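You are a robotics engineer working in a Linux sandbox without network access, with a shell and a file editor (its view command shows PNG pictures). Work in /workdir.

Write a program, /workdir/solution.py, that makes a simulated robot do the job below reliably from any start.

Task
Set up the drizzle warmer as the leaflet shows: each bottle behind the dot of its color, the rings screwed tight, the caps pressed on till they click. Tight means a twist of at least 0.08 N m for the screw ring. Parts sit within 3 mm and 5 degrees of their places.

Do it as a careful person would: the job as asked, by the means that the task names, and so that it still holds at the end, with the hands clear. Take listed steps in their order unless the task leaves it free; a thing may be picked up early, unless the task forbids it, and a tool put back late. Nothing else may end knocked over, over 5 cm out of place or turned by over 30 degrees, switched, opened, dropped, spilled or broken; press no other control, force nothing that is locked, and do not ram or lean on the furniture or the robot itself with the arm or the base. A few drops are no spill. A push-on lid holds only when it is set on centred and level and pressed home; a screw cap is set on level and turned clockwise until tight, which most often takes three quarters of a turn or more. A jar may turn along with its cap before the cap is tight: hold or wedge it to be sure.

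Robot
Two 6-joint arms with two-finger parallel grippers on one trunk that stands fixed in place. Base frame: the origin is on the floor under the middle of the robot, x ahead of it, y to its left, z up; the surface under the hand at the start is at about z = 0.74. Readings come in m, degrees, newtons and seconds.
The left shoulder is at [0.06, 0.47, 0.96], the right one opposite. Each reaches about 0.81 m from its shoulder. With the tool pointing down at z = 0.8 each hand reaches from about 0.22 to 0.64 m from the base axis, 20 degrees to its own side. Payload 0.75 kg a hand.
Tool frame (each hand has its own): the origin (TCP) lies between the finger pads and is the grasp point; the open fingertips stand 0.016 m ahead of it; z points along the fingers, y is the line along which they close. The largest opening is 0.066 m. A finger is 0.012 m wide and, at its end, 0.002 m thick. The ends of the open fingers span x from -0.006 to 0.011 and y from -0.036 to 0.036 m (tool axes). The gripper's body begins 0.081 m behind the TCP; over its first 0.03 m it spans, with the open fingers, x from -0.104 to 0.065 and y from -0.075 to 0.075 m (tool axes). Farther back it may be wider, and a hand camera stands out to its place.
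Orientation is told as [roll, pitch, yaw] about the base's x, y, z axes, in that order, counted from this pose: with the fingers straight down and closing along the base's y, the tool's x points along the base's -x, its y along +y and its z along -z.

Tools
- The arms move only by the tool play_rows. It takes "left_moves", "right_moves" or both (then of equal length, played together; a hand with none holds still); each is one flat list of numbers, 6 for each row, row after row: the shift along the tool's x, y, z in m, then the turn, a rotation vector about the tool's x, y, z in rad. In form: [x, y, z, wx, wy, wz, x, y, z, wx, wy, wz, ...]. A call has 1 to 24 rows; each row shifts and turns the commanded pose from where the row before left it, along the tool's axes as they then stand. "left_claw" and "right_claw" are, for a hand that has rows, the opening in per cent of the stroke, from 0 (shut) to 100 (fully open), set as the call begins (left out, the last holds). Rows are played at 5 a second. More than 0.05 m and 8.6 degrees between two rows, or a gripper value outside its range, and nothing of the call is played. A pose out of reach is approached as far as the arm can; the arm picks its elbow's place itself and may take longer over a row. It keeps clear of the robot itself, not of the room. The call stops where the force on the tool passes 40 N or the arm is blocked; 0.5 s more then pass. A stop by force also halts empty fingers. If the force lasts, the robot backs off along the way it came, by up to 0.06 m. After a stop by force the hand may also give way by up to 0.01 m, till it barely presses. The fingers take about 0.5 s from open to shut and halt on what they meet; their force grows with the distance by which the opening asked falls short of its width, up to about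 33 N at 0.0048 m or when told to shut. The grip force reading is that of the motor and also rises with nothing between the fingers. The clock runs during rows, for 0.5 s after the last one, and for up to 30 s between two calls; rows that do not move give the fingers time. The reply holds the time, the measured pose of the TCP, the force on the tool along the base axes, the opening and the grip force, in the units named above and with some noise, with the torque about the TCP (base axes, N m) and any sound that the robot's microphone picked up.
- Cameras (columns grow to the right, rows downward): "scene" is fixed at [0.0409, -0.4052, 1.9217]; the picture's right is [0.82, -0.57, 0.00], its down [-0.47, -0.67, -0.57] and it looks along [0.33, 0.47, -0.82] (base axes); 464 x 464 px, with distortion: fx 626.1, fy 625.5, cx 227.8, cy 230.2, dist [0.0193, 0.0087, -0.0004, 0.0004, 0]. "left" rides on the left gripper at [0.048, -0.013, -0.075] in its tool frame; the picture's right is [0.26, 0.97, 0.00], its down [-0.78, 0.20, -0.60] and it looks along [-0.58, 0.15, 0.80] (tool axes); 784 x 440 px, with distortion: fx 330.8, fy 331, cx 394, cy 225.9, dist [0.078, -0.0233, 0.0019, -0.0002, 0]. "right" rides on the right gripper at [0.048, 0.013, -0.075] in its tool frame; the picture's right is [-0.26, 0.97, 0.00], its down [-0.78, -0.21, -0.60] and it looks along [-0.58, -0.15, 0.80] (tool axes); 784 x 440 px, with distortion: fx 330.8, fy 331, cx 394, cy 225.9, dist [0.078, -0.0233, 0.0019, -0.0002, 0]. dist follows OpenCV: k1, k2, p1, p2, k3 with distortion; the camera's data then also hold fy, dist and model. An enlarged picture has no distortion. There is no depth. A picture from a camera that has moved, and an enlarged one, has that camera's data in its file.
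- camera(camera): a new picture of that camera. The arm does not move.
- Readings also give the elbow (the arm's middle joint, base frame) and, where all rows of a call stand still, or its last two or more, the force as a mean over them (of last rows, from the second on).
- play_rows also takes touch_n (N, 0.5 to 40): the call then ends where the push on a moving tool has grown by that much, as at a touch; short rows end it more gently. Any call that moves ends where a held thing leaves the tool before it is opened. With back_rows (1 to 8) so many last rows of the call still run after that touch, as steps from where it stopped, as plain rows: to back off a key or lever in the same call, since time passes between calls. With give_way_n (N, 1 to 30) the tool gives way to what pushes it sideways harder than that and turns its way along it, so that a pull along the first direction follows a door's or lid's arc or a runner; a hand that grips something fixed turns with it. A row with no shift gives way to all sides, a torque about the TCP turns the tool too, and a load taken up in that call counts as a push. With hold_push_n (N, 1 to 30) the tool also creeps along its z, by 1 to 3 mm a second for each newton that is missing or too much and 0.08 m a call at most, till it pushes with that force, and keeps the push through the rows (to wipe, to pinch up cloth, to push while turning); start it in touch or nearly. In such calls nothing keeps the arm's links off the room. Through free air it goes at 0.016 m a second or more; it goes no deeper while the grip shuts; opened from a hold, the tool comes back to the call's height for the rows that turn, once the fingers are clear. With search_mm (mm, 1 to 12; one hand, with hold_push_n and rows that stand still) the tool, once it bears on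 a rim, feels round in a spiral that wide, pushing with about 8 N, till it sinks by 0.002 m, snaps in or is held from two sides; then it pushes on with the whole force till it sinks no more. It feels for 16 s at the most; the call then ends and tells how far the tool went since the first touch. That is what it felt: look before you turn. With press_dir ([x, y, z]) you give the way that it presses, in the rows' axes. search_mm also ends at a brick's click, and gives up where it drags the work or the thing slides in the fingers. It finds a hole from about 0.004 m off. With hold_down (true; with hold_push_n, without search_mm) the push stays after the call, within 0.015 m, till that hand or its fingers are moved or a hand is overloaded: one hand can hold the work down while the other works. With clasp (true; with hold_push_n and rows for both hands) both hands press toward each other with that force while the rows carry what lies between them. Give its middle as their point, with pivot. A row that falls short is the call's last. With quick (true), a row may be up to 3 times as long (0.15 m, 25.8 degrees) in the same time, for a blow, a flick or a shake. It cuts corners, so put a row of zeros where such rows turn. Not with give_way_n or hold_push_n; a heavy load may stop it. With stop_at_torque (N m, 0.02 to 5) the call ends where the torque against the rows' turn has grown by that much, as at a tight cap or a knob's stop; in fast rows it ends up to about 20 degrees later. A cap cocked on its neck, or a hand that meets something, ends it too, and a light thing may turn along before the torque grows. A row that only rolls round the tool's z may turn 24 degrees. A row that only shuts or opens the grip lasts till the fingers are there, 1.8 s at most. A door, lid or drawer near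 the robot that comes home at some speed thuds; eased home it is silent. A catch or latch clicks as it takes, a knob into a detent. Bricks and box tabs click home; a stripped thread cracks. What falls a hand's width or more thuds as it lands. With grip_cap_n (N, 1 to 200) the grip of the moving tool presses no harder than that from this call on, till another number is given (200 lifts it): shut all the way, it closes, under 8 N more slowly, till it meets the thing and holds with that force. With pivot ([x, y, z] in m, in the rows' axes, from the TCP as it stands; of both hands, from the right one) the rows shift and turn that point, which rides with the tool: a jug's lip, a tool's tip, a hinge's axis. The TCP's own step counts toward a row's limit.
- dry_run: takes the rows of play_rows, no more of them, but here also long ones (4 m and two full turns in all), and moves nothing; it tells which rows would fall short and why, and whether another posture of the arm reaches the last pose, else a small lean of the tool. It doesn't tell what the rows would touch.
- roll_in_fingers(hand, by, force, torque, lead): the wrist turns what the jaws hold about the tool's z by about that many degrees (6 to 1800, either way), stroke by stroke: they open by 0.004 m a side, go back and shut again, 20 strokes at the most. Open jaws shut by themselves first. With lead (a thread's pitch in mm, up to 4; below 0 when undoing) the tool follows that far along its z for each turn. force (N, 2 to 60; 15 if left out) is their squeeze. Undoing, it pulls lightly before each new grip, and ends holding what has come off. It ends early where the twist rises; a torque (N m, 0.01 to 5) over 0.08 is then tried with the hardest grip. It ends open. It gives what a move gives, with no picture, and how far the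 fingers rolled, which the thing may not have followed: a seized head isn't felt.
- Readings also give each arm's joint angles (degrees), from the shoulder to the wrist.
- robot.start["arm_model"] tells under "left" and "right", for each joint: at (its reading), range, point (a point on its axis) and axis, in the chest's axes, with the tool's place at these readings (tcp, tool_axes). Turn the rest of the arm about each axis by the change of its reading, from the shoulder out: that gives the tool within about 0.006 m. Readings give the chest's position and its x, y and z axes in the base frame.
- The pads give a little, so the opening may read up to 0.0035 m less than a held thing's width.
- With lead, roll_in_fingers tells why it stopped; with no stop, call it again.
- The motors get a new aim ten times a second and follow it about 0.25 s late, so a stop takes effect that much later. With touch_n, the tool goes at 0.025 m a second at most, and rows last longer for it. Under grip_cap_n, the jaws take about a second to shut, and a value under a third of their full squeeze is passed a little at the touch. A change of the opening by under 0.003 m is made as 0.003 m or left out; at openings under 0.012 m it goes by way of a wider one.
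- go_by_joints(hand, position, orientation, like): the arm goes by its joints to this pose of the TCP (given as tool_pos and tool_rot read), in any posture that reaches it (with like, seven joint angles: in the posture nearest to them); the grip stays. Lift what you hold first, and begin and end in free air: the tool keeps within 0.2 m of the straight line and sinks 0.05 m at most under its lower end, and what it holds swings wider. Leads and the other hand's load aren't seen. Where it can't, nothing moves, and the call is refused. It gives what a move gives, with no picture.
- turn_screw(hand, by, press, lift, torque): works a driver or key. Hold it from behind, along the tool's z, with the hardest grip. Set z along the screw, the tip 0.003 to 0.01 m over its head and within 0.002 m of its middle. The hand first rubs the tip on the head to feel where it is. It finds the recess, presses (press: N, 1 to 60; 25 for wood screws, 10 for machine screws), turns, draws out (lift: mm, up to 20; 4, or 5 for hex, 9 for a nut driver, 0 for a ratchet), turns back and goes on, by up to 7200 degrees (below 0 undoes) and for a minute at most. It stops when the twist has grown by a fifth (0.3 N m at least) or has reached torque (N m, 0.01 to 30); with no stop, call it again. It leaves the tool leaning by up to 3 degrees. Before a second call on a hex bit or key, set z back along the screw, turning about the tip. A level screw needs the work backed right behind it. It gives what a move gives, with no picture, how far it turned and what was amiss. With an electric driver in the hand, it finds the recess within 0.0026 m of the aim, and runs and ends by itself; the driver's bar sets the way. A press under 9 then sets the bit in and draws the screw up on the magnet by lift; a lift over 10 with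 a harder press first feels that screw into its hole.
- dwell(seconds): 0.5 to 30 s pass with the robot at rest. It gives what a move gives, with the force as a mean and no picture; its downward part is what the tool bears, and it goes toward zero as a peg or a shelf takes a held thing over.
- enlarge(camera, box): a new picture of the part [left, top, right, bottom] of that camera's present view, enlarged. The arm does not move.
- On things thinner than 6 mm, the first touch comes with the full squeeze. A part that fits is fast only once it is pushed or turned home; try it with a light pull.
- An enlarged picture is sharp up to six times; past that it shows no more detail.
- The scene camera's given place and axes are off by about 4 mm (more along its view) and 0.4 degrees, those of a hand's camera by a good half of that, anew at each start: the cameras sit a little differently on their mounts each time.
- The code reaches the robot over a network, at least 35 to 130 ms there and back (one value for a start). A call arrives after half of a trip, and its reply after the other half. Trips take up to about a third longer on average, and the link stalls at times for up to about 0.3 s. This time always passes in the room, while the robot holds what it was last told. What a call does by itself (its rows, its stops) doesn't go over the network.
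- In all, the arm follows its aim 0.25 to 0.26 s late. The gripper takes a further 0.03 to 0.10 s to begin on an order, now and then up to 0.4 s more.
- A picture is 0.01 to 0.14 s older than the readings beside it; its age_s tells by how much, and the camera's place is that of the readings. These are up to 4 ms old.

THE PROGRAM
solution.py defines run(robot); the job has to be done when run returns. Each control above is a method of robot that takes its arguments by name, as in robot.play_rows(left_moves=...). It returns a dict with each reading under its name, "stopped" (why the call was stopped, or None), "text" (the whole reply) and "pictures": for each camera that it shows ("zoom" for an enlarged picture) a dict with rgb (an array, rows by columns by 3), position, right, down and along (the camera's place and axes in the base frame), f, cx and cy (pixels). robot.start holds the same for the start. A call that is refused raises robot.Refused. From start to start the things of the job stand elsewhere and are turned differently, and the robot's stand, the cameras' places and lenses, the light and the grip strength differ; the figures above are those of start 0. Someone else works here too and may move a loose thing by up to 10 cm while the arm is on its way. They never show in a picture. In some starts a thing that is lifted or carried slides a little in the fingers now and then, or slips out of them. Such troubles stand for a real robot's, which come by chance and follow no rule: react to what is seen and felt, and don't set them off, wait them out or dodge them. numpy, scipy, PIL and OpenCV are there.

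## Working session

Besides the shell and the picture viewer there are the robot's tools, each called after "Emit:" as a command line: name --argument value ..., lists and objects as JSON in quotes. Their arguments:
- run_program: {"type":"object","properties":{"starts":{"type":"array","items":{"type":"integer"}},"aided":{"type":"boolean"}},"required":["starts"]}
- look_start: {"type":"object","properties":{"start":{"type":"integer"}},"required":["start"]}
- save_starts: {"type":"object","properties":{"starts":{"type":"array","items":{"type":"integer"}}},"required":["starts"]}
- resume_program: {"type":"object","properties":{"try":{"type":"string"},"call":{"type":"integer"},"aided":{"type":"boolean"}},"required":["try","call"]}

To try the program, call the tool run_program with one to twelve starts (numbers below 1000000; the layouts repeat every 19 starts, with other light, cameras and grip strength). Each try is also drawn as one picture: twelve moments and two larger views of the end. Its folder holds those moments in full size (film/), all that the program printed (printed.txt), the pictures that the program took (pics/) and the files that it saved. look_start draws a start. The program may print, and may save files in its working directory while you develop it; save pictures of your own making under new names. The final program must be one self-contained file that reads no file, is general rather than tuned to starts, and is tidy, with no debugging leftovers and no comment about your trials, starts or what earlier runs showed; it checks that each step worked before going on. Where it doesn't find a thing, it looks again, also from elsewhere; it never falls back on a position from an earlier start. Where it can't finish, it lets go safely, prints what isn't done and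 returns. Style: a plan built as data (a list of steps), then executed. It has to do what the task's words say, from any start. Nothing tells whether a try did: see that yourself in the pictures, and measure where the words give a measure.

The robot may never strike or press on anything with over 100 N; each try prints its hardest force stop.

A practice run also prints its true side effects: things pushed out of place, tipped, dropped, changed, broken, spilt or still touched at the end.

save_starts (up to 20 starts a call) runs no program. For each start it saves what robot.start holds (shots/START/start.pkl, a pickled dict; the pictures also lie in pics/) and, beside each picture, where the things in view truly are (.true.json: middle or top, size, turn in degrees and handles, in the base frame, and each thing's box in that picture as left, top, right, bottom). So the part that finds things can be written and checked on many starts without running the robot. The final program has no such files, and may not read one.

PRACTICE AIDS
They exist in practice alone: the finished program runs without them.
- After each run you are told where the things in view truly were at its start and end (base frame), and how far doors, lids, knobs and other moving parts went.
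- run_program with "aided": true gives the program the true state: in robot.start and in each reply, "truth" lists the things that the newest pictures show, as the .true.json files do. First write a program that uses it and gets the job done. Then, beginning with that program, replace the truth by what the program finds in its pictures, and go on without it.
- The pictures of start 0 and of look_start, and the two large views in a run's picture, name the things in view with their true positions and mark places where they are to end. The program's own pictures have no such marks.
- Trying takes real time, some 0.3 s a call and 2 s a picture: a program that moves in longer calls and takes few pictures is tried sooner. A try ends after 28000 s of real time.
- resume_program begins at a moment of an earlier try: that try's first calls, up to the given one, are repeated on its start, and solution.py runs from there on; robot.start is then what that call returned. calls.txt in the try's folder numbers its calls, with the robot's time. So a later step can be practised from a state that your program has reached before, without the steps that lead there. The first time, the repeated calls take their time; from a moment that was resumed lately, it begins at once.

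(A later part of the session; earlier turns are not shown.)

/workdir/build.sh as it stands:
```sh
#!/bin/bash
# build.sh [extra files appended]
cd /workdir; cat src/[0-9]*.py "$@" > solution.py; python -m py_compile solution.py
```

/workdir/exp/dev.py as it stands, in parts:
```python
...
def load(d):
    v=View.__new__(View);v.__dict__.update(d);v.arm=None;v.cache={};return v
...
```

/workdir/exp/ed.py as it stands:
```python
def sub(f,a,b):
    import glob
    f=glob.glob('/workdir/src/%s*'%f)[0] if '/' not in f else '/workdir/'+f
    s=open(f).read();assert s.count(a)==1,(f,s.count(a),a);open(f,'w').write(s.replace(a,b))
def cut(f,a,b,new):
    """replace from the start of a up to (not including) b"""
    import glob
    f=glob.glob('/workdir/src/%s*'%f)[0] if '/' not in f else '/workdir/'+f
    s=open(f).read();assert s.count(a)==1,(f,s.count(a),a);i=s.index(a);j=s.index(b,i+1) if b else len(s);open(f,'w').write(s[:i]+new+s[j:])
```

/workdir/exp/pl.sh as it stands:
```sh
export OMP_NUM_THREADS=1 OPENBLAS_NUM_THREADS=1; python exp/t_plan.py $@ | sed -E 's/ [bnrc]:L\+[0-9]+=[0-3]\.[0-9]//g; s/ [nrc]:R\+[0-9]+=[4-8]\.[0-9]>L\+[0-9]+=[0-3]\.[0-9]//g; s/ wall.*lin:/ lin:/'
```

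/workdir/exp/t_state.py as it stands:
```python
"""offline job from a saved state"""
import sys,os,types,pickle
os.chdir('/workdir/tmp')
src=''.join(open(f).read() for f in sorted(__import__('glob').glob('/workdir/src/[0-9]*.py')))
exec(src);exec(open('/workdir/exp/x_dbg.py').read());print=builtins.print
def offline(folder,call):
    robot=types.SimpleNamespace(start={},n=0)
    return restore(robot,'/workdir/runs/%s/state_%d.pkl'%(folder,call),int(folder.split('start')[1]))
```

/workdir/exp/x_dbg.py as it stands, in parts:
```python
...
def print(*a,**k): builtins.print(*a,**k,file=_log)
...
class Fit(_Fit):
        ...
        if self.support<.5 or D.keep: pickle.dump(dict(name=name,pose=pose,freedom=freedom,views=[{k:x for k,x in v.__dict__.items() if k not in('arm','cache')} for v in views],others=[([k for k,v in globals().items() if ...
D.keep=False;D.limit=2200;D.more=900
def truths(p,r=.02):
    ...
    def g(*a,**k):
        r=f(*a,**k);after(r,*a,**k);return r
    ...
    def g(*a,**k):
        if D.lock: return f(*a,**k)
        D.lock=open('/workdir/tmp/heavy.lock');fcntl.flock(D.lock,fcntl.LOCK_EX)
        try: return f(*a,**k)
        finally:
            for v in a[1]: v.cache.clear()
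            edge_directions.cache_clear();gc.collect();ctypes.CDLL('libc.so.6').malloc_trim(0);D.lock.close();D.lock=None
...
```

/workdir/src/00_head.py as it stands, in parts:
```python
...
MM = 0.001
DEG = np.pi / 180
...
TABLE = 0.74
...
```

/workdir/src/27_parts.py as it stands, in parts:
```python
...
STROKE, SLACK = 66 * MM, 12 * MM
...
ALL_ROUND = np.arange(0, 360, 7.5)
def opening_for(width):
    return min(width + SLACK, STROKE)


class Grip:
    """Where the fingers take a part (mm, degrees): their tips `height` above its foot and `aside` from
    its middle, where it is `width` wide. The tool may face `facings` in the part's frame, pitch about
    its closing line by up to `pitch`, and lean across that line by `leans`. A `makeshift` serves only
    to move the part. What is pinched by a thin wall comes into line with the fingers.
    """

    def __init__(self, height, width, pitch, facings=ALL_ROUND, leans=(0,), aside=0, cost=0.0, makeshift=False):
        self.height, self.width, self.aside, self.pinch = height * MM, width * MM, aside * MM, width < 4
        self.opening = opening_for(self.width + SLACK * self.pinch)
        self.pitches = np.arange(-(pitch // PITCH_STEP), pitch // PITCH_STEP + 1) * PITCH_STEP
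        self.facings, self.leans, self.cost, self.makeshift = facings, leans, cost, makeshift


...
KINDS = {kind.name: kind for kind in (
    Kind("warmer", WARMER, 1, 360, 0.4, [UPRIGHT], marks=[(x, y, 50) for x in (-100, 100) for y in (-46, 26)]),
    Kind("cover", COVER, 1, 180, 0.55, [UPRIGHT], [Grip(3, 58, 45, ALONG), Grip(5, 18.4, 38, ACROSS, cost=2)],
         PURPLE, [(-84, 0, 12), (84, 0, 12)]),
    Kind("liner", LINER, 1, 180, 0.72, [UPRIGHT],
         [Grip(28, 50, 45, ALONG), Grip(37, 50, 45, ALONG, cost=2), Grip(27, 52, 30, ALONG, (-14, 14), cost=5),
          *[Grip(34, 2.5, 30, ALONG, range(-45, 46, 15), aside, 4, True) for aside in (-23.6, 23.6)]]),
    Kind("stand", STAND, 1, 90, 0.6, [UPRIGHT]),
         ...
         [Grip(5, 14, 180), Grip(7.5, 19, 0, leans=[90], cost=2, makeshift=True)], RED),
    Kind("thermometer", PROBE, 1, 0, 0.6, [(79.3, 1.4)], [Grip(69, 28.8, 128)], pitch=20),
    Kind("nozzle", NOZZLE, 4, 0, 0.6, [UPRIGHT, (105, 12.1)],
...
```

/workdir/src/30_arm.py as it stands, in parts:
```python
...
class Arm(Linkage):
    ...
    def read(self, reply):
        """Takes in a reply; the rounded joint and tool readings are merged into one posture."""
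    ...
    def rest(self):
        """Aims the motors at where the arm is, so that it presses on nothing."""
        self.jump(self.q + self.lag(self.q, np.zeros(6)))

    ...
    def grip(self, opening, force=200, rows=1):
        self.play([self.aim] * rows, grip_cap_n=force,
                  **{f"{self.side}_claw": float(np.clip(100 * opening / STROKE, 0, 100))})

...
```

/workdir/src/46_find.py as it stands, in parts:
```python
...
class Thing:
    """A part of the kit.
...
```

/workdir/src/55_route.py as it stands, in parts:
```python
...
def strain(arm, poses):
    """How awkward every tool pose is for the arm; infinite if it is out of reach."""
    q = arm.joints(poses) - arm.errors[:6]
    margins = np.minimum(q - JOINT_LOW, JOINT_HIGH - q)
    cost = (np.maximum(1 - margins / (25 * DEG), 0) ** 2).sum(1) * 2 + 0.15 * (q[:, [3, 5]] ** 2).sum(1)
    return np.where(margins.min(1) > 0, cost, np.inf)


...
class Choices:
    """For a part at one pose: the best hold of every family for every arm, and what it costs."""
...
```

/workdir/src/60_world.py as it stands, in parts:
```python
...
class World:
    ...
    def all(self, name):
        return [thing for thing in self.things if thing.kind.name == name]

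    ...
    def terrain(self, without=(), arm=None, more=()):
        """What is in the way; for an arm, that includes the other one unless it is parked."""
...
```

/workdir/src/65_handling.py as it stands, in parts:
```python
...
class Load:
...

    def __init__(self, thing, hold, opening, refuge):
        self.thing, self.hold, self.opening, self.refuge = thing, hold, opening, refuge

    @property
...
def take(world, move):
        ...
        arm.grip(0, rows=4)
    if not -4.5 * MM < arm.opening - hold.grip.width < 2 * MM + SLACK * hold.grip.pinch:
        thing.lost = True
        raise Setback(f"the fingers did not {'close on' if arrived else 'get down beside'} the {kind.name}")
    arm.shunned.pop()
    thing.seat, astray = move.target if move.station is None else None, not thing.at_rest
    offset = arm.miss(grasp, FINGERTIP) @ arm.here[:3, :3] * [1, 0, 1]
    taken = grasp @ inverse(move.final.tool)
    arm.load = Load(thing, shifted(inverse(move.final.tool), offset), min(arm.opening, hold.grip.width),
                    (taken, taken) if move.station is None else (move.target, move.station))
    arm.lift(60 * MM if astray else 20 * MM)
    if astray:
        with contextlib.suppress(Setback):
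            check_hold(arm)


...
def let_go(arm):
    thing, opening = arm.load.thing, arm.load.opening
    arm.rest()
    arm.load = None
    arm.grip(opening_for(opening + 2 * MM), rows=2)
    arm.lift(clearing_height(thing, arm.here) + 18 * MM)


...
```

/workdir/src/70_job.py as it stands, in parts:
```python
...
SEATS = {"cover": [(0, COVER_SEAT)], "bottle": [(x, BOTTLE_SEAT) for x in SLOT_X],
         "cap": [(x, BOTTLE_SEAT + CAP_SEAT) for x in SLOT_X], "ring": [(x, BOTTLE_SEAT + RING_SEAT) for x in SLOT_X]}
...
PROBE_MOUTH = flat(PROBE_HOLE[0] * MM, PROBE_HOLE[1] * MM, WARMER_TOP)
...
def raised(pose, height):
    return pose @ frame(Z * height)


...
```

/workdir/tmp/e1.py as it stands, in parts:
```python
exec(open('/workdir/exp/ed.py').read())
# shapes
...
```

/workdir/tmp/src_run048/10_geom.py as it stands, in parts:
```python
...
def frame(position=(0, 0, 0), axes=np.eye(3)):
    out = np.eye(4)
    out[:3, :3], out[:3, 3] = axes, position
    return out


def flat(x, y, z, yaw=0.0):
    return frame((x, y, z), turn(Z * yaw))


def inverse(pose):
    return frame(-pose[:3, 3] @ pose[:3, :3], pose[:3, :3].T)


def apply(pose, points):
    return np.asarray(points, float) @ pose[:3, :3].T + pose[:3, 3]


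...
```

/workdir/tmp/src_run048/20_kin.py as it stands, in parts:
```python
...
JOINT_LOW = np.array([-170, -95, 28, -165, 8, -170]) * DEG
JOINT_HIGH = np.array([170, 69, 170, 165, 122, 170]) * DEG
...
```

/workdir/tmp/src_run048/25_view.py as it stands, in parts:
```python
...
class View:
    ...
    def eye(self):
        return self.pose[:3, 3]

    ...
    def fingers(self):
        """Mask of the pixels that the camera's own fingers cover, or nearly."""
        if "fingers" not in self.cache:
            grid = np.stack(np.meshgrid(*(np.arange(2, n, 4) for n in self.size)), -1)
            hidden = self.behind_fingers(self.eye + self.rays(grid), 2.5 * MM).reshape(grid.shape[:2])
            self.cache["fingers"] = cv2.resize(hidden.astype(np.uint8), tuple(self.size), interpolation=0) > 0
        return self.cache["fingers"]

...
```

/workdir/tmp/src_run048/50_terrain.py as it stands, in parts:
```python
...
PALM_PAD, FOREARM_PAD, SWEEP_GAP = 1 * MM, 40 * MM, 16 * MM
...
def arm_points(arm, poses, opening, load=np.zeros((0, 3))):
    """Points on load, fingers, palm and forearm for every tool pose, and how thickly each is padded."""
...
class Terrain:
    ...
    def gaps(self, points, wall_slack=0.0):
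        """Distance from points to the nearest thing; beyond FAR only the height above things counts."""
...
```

```bash
cd /workdir && cat > /tmp/a.py <<'EOF'
exec(open('/workdir/exp/t_state.py').read())
job=offline('053_start15',1796);w=job.world;W=w.all('warmer')[0];Wp=W.pose;a=w.arms[0]
later=[Thing(KINDS['cap'], Wp @ flat(x * MM, 0, level)) for x, level in SEATS['cap']]
T=w.terrain(w.all('thermometer'),more=later);k=KINDS['thermometer']
print(JOINT_LOW/DEG,JOINT_HIGH/DEG)
for dz in (0,.008,.016):
  pose=raised(Wp@PROBE_MOUTH,-.034+dz)
  for pitch in (-75,-67.5,-60,-52.5,-45,45,52.5,60,67.5,75):
    hs=[h for h in k.holds if abs(h.pitch/DEG-pitch)<1];tools=pose@np.array([h.tool for h in hs])
    s=np.maximum(strain(a,tools),strain(a,tools+frame(Z*(.045-dz))-np.eye(4)));ok=np.isfinite(s)
    if not ok.any(): print(dz,pitch,'unreachable');continue
    room=T.room(a,tools[ok],hs[0].grip.opening);i=room.argmax()
    pts,pads=arm_points(a,tools[ok][i:i+1],hs[0].grip.opening);pts=pts[0];g=np.minimum(T.gaps(pts-np.outer(np.maximum(pads-PALM_PAD,0),Z)),pts[:,2]-TABLE-pads);j=g.argmin()
    print(dz,pitch,ok.sum(),'facings',np.array([h.facing for h in hs])[ok][[0,-1]]/DEG,'best room %.1f at %.0f'%(room[i]/MM,np.array([h.facing for h in hs])[ok][i]/DEG),'strain %.1f'%s[ok][i],'tight point tool',apply(inverse(tools[ok][i]),pts[j])/MM,'warmer',apply(inverse(Wp),pts[j])/MM)
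EOF
python /tmp/a.py; sed -n 1,75p src/20_kin.py
```

```text
[-170.0  -95.0   28.0 -165.0    8.0 -170.0] [ 170.0   69.0  170.0  165.0  122.0  170.0]
0 -75 9 facings [ 195.0  262.5] best room -1.4 at 195 strain 2.0 tight point tool [-120.0  -35.0  -95.0] warmer [-7.2 -1.9 -0.9]
0 -67.5 10 facings [ 187.5  262.5] best room 0.0 at 240 strain 1.7 tight point tool [ -5.3 -27.6   4.0] warmer [ 104.4    2.3   85.8]
0 -60 9 facings [ 187.5  262.5] best room 0.0 at 240 strain 2.0 tight point tool [ -5.3 -27.6   4.0] warmer [ 104.2    1.8   87.3]
0 -52.5 10 facings [ 195.0  262.5] best room 0.0 at 240 strain 1.8 tight point tool [ -5.3 -27.6   4.0] warmer [ 104.0    1.6   88.9]
0 -45 7 facings [ 195.0  255.0] best room 0.0 at 240 strain 1.9 tight point tool [ -5.3 -27.6   4.0] warmer [ 104.0    1.5   90.4]
0 45 8 facings [ 22.5  75.0] best room 0.0 at 60 strain 1.0 tight point tool [ 11.9  27.6   4.0] warmer [ 104.7    2.8   91.8]
0 52.5 10 facings [ 15.0  82.5] best room 0.0 at 60 strain 1.0 tight point tool [ 11.9  27.6   4.0] warmer [ 104.7    2.7   90.5]
0 60 9 facings [  7.5  82.5] best room 0.0 at 60 strain 1.8 tight point tool [ 11.9  27.6   4.0] warmer [ 104.7    2.7   89.1]
0 67.5 10 facings [  7.5  82.5] best room 0.0 at 60 strain 2.3 tight point tool [ 11.9  27.6   4.0] warmer [ 104.8    3.0   87.7]
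0 75 9 facings [ 15.0  82.5] best room 0.0 at 60 strain 2.4 tight point tool [-7.5 30.1 -2.0] warmer [ 102.5    4.0  106.5]
0.008 -75 10 facings [ 187.5  262.5] best room 0.0 at 232 strain 3.1 tight point tool [ -7.5 -30.1  -2.0] warmer [ 99.6   3.3  91.7]
0.008 -67.5 10 facings [ 187.5  262.5] best room 0.0 at 240 strain 1.7 tight point tool [ -5.3 -27.6   4.0] warmer [ 104.4    2.3   93.8]
0.008 -60 9 facings [ 187.5  262.5] best room 1.2 at 262 strain 2.2 tight point tool [ -5.3 -27.6   4.0] warmer [105.8 -10.1  95.3]
0.008 -52.5 11 facings [ 187.5  262.5] best room 0.0 at 240 strain 1.7 tight point tool [ -5.3 -27.6   4.0] warmer [ 104.0    1.6   96.9]
0.008 -45 7 facings [ 195.0  255.0] best room 0.0 at 240 strain 1.9 tight point tool [ -5.3 -27.6   4.0] warmer [ 104.0    1.5   98.4]
0.008 45 8 facings [ 22.5  75.0] best room 0.0 at 60 strain 0.9 tight point tool [ 11.9  27.6   4.0] warmer [ 104.7    2.8   99.8]
0.008 52.5 10 facings [ 15.0  82.5] best room 0.0 at 60 strain 0.9 tight point tool [ 11.9  27.6   4.0] warmer [ 104.7    2.7   98.5]
0.008 60 9 facings [  7.5  82.5] best room 0.0 at 60 strain 1.7 tight point tool [ 11.9  27.6   4.0] warmer [ 104.7    2.7   97.1]
0.008 67.5 10 facings [  7.5  82.5] best room 0.0 at 60 strain 2.2 tight point tool [ 11.9  27.6   4.0] warmer [ 104.8    3.0   95.7]
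0.008 75 10 facings [  7.5  82.5] best room 0.0 at 52 strain 4.7 tight point tool [-0.6 30.1 -2.0] warmer [ 102.2    6.8  107.9]
0.016 -75 10 facings [ 187.5  262.5] best room 0.0 at 232 strain 3.0 tight point tool [ -7.5 -30.1  -2.0] warmer [ 99.6   3.3  99.7]
0.016 -67.5 10 facings [ 187.5  262.5] best room 1.5 at 262 strain 1.9 tight point tool [ -7.5 -30.1  -2.0] warmer [102.6 -15.6 102.1]
0.016 -60 9 facings [ 187.5  262.5] best room 1.2 at 262 strain 2.1 tight point tool [ 13.1 -30.1  -2.0] warmer [103.9  -5.8 122.2]
0.016 -52.5 11 facings [ 187.5  262.5] best room 0.9 at 262 strain 2.9 tight point tool [ 14.4 -33.0  -9.0] warmer [100.6  -8.0 128.5]
0.016 -45 7 facings [ 195.0  255.0] best room 0.0 at 210 strain 1.6 tight point tool [-10.0 -22.8  -9.0] warmer [ 100.5    6.4  112.3]
0.016 45 8 facings [ 22.5  75.0] best room 0.0 at 22 strain 2.0 tight point tool [ 16.0  23.5 -17.0] warmer [  97.8   10.1  119.7]
0.016 52.5 10 facings [ 15.0  82.5] best room 1.2 at 82 strain 3.1 tight point tool [-7.5 30.1 -2.0] warmer [104.4  -1.8 125.5]
0.016 60 10 facings [  7.5  82.5] best room 1.2 at 82 strain 2.0 tight point tool [-7.5 30.1 -2.0] warmer [104.1  -4.3 124.9]
0.016 67.5 10 facings [  7.5  82.5] best room 1.2 at 82 strain 2.0 tight point tool [-7.5 30.1 -2.0] warmer [103.8  -6.6 123.9]
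0.016 75 10 facings [  7.5  82.5] best room 2.1 at 82 strain 2.3 tight point tool [13.1 30.1 -2.0] warmer [102.8 -14.0 102.7]
# ---------------------------------------------------------------------------------------------
# Arm kinematics
# ---------------------------------------------------------------------------------------------

UPPER_ARM = np.array([0.05955, 0.0, 0.3])
FOREARM = 0.3
HAND = 0.1997
FULL_SPAN = 0.6
JOINT_LOW = np.array([-170, -95, 28, -165, 8, -170]) * DEG
JOINT_HIGH = np.array([170, 69, 170, 165, 122, 170]) * DEG
LUMPED_MASSES = (1.0, 0.8, 0.9)


class Linkage:
    """Joints: azimuth, shoulder, elbow, forearm roll, wrist pitch, tool spin."""

    def __init__(self, shoulder):
        self.shoulder = np.asarray(shoulder, float)

    def chain(self, q):
        """Tool pose, and the axis and a point of every joint."""
        base = turn(Z * q[0])
        elbow = self.shoulder + base @ turn(Y * q[1]) @ UPPER_ARM
        forearm = base @ turn(Y * (q[1] + q[2]))
        wrist = elbow + forearm[:, 2] * FOREARM
        rolled = forearm @ turn(Z * q[3])
        tool = rolled @ turn(Y * q[4]) @ turn(Z * q[5])
        axes = np.array([Z, base[:, 1], base[:, 1], forearm[:, 2], rolled[:, 1], tool[:, 2]])
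        points = np.array([self.shoulder, self.shoulder, elbow, wrist, wrist, wrist])
        return frame(wrist + tool[:, 2] * HAND, tool), axes, points

    def pose(self, q):
        return self.chain(q)[0]

    def jacobian(self, q):
        tool, axes, points = self.chain(q)
        return np.vstack([np.cross(axes, tool[:3, 3] - points).T, axes.T])

    def gravity(self, q):
        """Rough torque of the arm's own weight on every joint."""
        tool, axes, points = self.chain(q)
        places = (points[2], points[3], points[3] + tool[:3, 2] * HAND / 2)
        torque = np.zeros(6)
        for mass, place, joints in zip(LUMPED_MASSES, places, (2, 3, 6)):
            torque[:joints] -= 9.8 * mass * np.cross(axes, place - points)[:joints, 2]
        return torque

    def wrist(self, pose):
        return pose[..., :3, 3] - HAND * pose[..., :3, 2]

    def elbow(self, q):
        return self.shoulder + Rotation.from_euler("ZY", q[..., :2]).apply(UPPER_ARM)

    def joints(self, pose):
        """Elbow-up postures for tool poses; the arm is stretched toward one out of reach."""
        x, y, z = (self.wrist(pose) - self.shoulder).T
        upper, bend = norm(UPPER_ARM), np.arctan2(UPPER_ARM[0], UPPER_ARM[2])
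        span = np.clip(np.sqrt(x * x + y * y + z * z), 0.02, upper + FOREARM - 1e-6)
        azimuth = np.arctan2(y, x)
        shoulder = (np.arctan2(np.hypot(x, y), z) - bend
                    - np.arccos((upper ** 2 + span ** 2 - FOREARM ** 2) / (2 * upper * span)))
        elbow = np.arccos((span ** 2 - upper ** 2 - FOREARM ** 2) / (2 * upper * FOREARM)) + bend
        forearm = Rotation.from_euler("ZY", np.stack([azimuth, shoulder + elbow], -1))
        wrist = forearm.inv().as_matrix() @ pose[..., :3, :3]
        return np.stack([azimuth, shoulder, elbow, np.arctan2(wrist[..., 1, 2], wrist[..., 0, 2]),
                         np.arccos(np.clip(wrist[..., 2, 2], -1, 1)),
                         np.arctan2(wrist[..., 2, 1], -wrist[..., 2, 0])], -1)

    def within_reach(self, pose):
        """The pose, drawn in toward the shoulder if it is too far out."""
        reach = self.wrist(pose) - self.shoulder
        excess = norm(reach[:2]) - np.sqrt(max(FULL_SPAN ** 2 - reach[2] ** 2, 0))
        return shifted(pose, -unit(reach * [1, 1, 0]) * max(excess, 0))
```

```bash
cd /workdir && python - <<'EOF'
exec(open('exp/ed.py').read())
sub('27','''    its closing line by up to `pitch`, and lean across that line by `leans`. A `makeshift` serves only
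    to move the part. What is pinched by a thin wall comes into line with the fingers.
    """

    def __init__(self, height, width, pitch, facings=ALL_ROUND, leans=(0,), aside=0, cost=0.0, makeshift=False):
        self.height, self.width, self.aside, self.pinch = height * MM, width * MM, aside * MM, width < 4
        self.opening = opening_for(self.width + SLACK * self.pinch)
''','''    its closing line by up to `pitch`, and lean across that line by `leans`; the fingers open by `slack`.
    A `makeshift` serves only to move the part. What is pinched by a thin wall comes into line with the fingers.
    """

    def __init__(self, height, width, pitch, facings=ALL_ROUND, leans=(0,), aside=0, cost=0.0, makeshift=False, slack=12):
        self.height, self.width, self.aside, self.pinch = height * MM, width * MM, aside * MM, width < 4
        self.opening = min(self.width + slack * MM, STROKE)
''')
sub('27','range(-45, 46, 15), aside, 4, True)','range(-45, 46, 15), aside, 4, True, 24)')
sub('27','[Grip(69, 28.8, 128)]','[Grip(69, 28.8, 128, slack=7)]')
sub('65','''    def __init__(self, thing, hold, opening, refuge):
        self.thing, self.hold, self.opening, self.refuge = thing, hold, opening, refuge
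''','''    def __init__(self, thing, hold, grip, opening, refuge):
        self.thing, self.hold, self.grip, self.refuge = thing, hold, grip, refuge
        self.opening = min(opening, grip.width)
''')
sub('65','offset), min(arm.opening, hold.grip.width),','offset), hold.grip, arm.opening,')
sub('65','''    thing, opening = arm.load.thing, arm.load.opening
    arm.rest()
    arm.load = None
    arm.grip(opening_for(opening + 2 * MM), rows=2)''','''    thing, opening = arm.load.thing, arm.load.grip.opening
    arm.rest()
    arm.load = None
    arm.grip(opening, rows=2)''')
EOF
bash exp/pl.sh 2 15 13 1; cat > /tmp/a.py <<'EOF'
exec(open('/workdir/exp/t_state.py').read())
job=offline('053_start15',1796);w=job.world;W=w.all('warmer')[0];Wp=W.pose
later=[Thing(KINDS['cap'], Wp @ flat(x * MM, 0, level)) for x, level in SEATS['cap']]
T=w.terrain(w.all('thermometer'),more=later);k=KINDS['thermometer']
p=np.array([k.holds[f].pitch for f in k.families[:,0]])/DEG
for STEEPEST in np.array([53,61])*DEG:
  for dz in (0,.008,.016):
    c=Choices(w.arms,k,raised(Wp@PROBE_MOUTH,-.034+dz),T,.045-dz).cost
    print('%.0f'%(STEEPEST/DEG),dz,[(s,'%.0f'%p[i],'%.1f'%c[a,i]) for a,s in enumerate('LR') for i in np.nonzero(np.isfinite(c[a]))[0]])
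EOF
python /tmp/a.py
```

```text
2 lin:L+7/52*=6.7 d0.680 cov:L+15/18*=4.7 b:L+30=4.5 n:R+38=12.6>L+30=3.9 r:R+22=10.1>L+30=4.4 c:R+38=11.7>L+22=2.9 c:R-38=13.2>L+30=4.2 th0:L-82=10.2>L+45=6.0 t14
15 lin:L+30=5.7 d0.723 cov:L+22/18*=5.2 b:L+38=7.6 n:R+30=13.8>L+38=6.9 r:L+22=4.0 r:R+15=9.0>L+30=4.2 r:R+22=14.2>L+38=8.6 c:R+38=11.9>L+30=3.9 c:R-68=16.6>L-38=10.0 th16:L+105=19.6>L+52=12.5 t17
13 lin:L+7=4.0 d0.661 cov:L-7=2.9 r:L-30=6.6 r:R+30=9.5>L+22=2.2 c:R+30=9.2>L+22=2.3 th0:L+105=11.9>L+45=5.4 t17
1 lin:L+0=0.6 d0.653 cov:L+0/18*=2.5 r:L+22=4.7 c:R-45=11.9>L+22=1.9 th0:L-90=9.4>R+38=4.3 t19
53 0 [('L', '-52', '10.3')]
53 0.008 [('L', '-52', '8.7'), ('L', '52', '10.3')]
53 0.016 [('L', '-52', '8.5'), ('L', '52', '8.8')]
61 0 [('L', '-60', '10.1'), ('L', '-52', '10.3'), ('L', '60', '10.1')]
61 0.008 [('L', '-60', '8.9'), ('L', '-52', '8.7'), ('L', '52', '10.3'), ('L', '60', '8.5')]
61 0.016 [('L', '-60', '8.4'), ('L', '-52', '8.5'), ('L', '52', '8.8'), ('L', '60', '7.2')]
```

```bash
cd /workdir && sed -i 's/D.limit=2200/D.limit=3000/' exp/x_dbg.py && echo "del PLAN[4:]" > exp/x_short.py && ./build.sh exp/x_dbg.py && rm -rf tmp/src_run055 && cp -r src tmp/src_run055 && python -m pyflakes solution.py 2>/dev/null | head
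```

```text
(no output)
```

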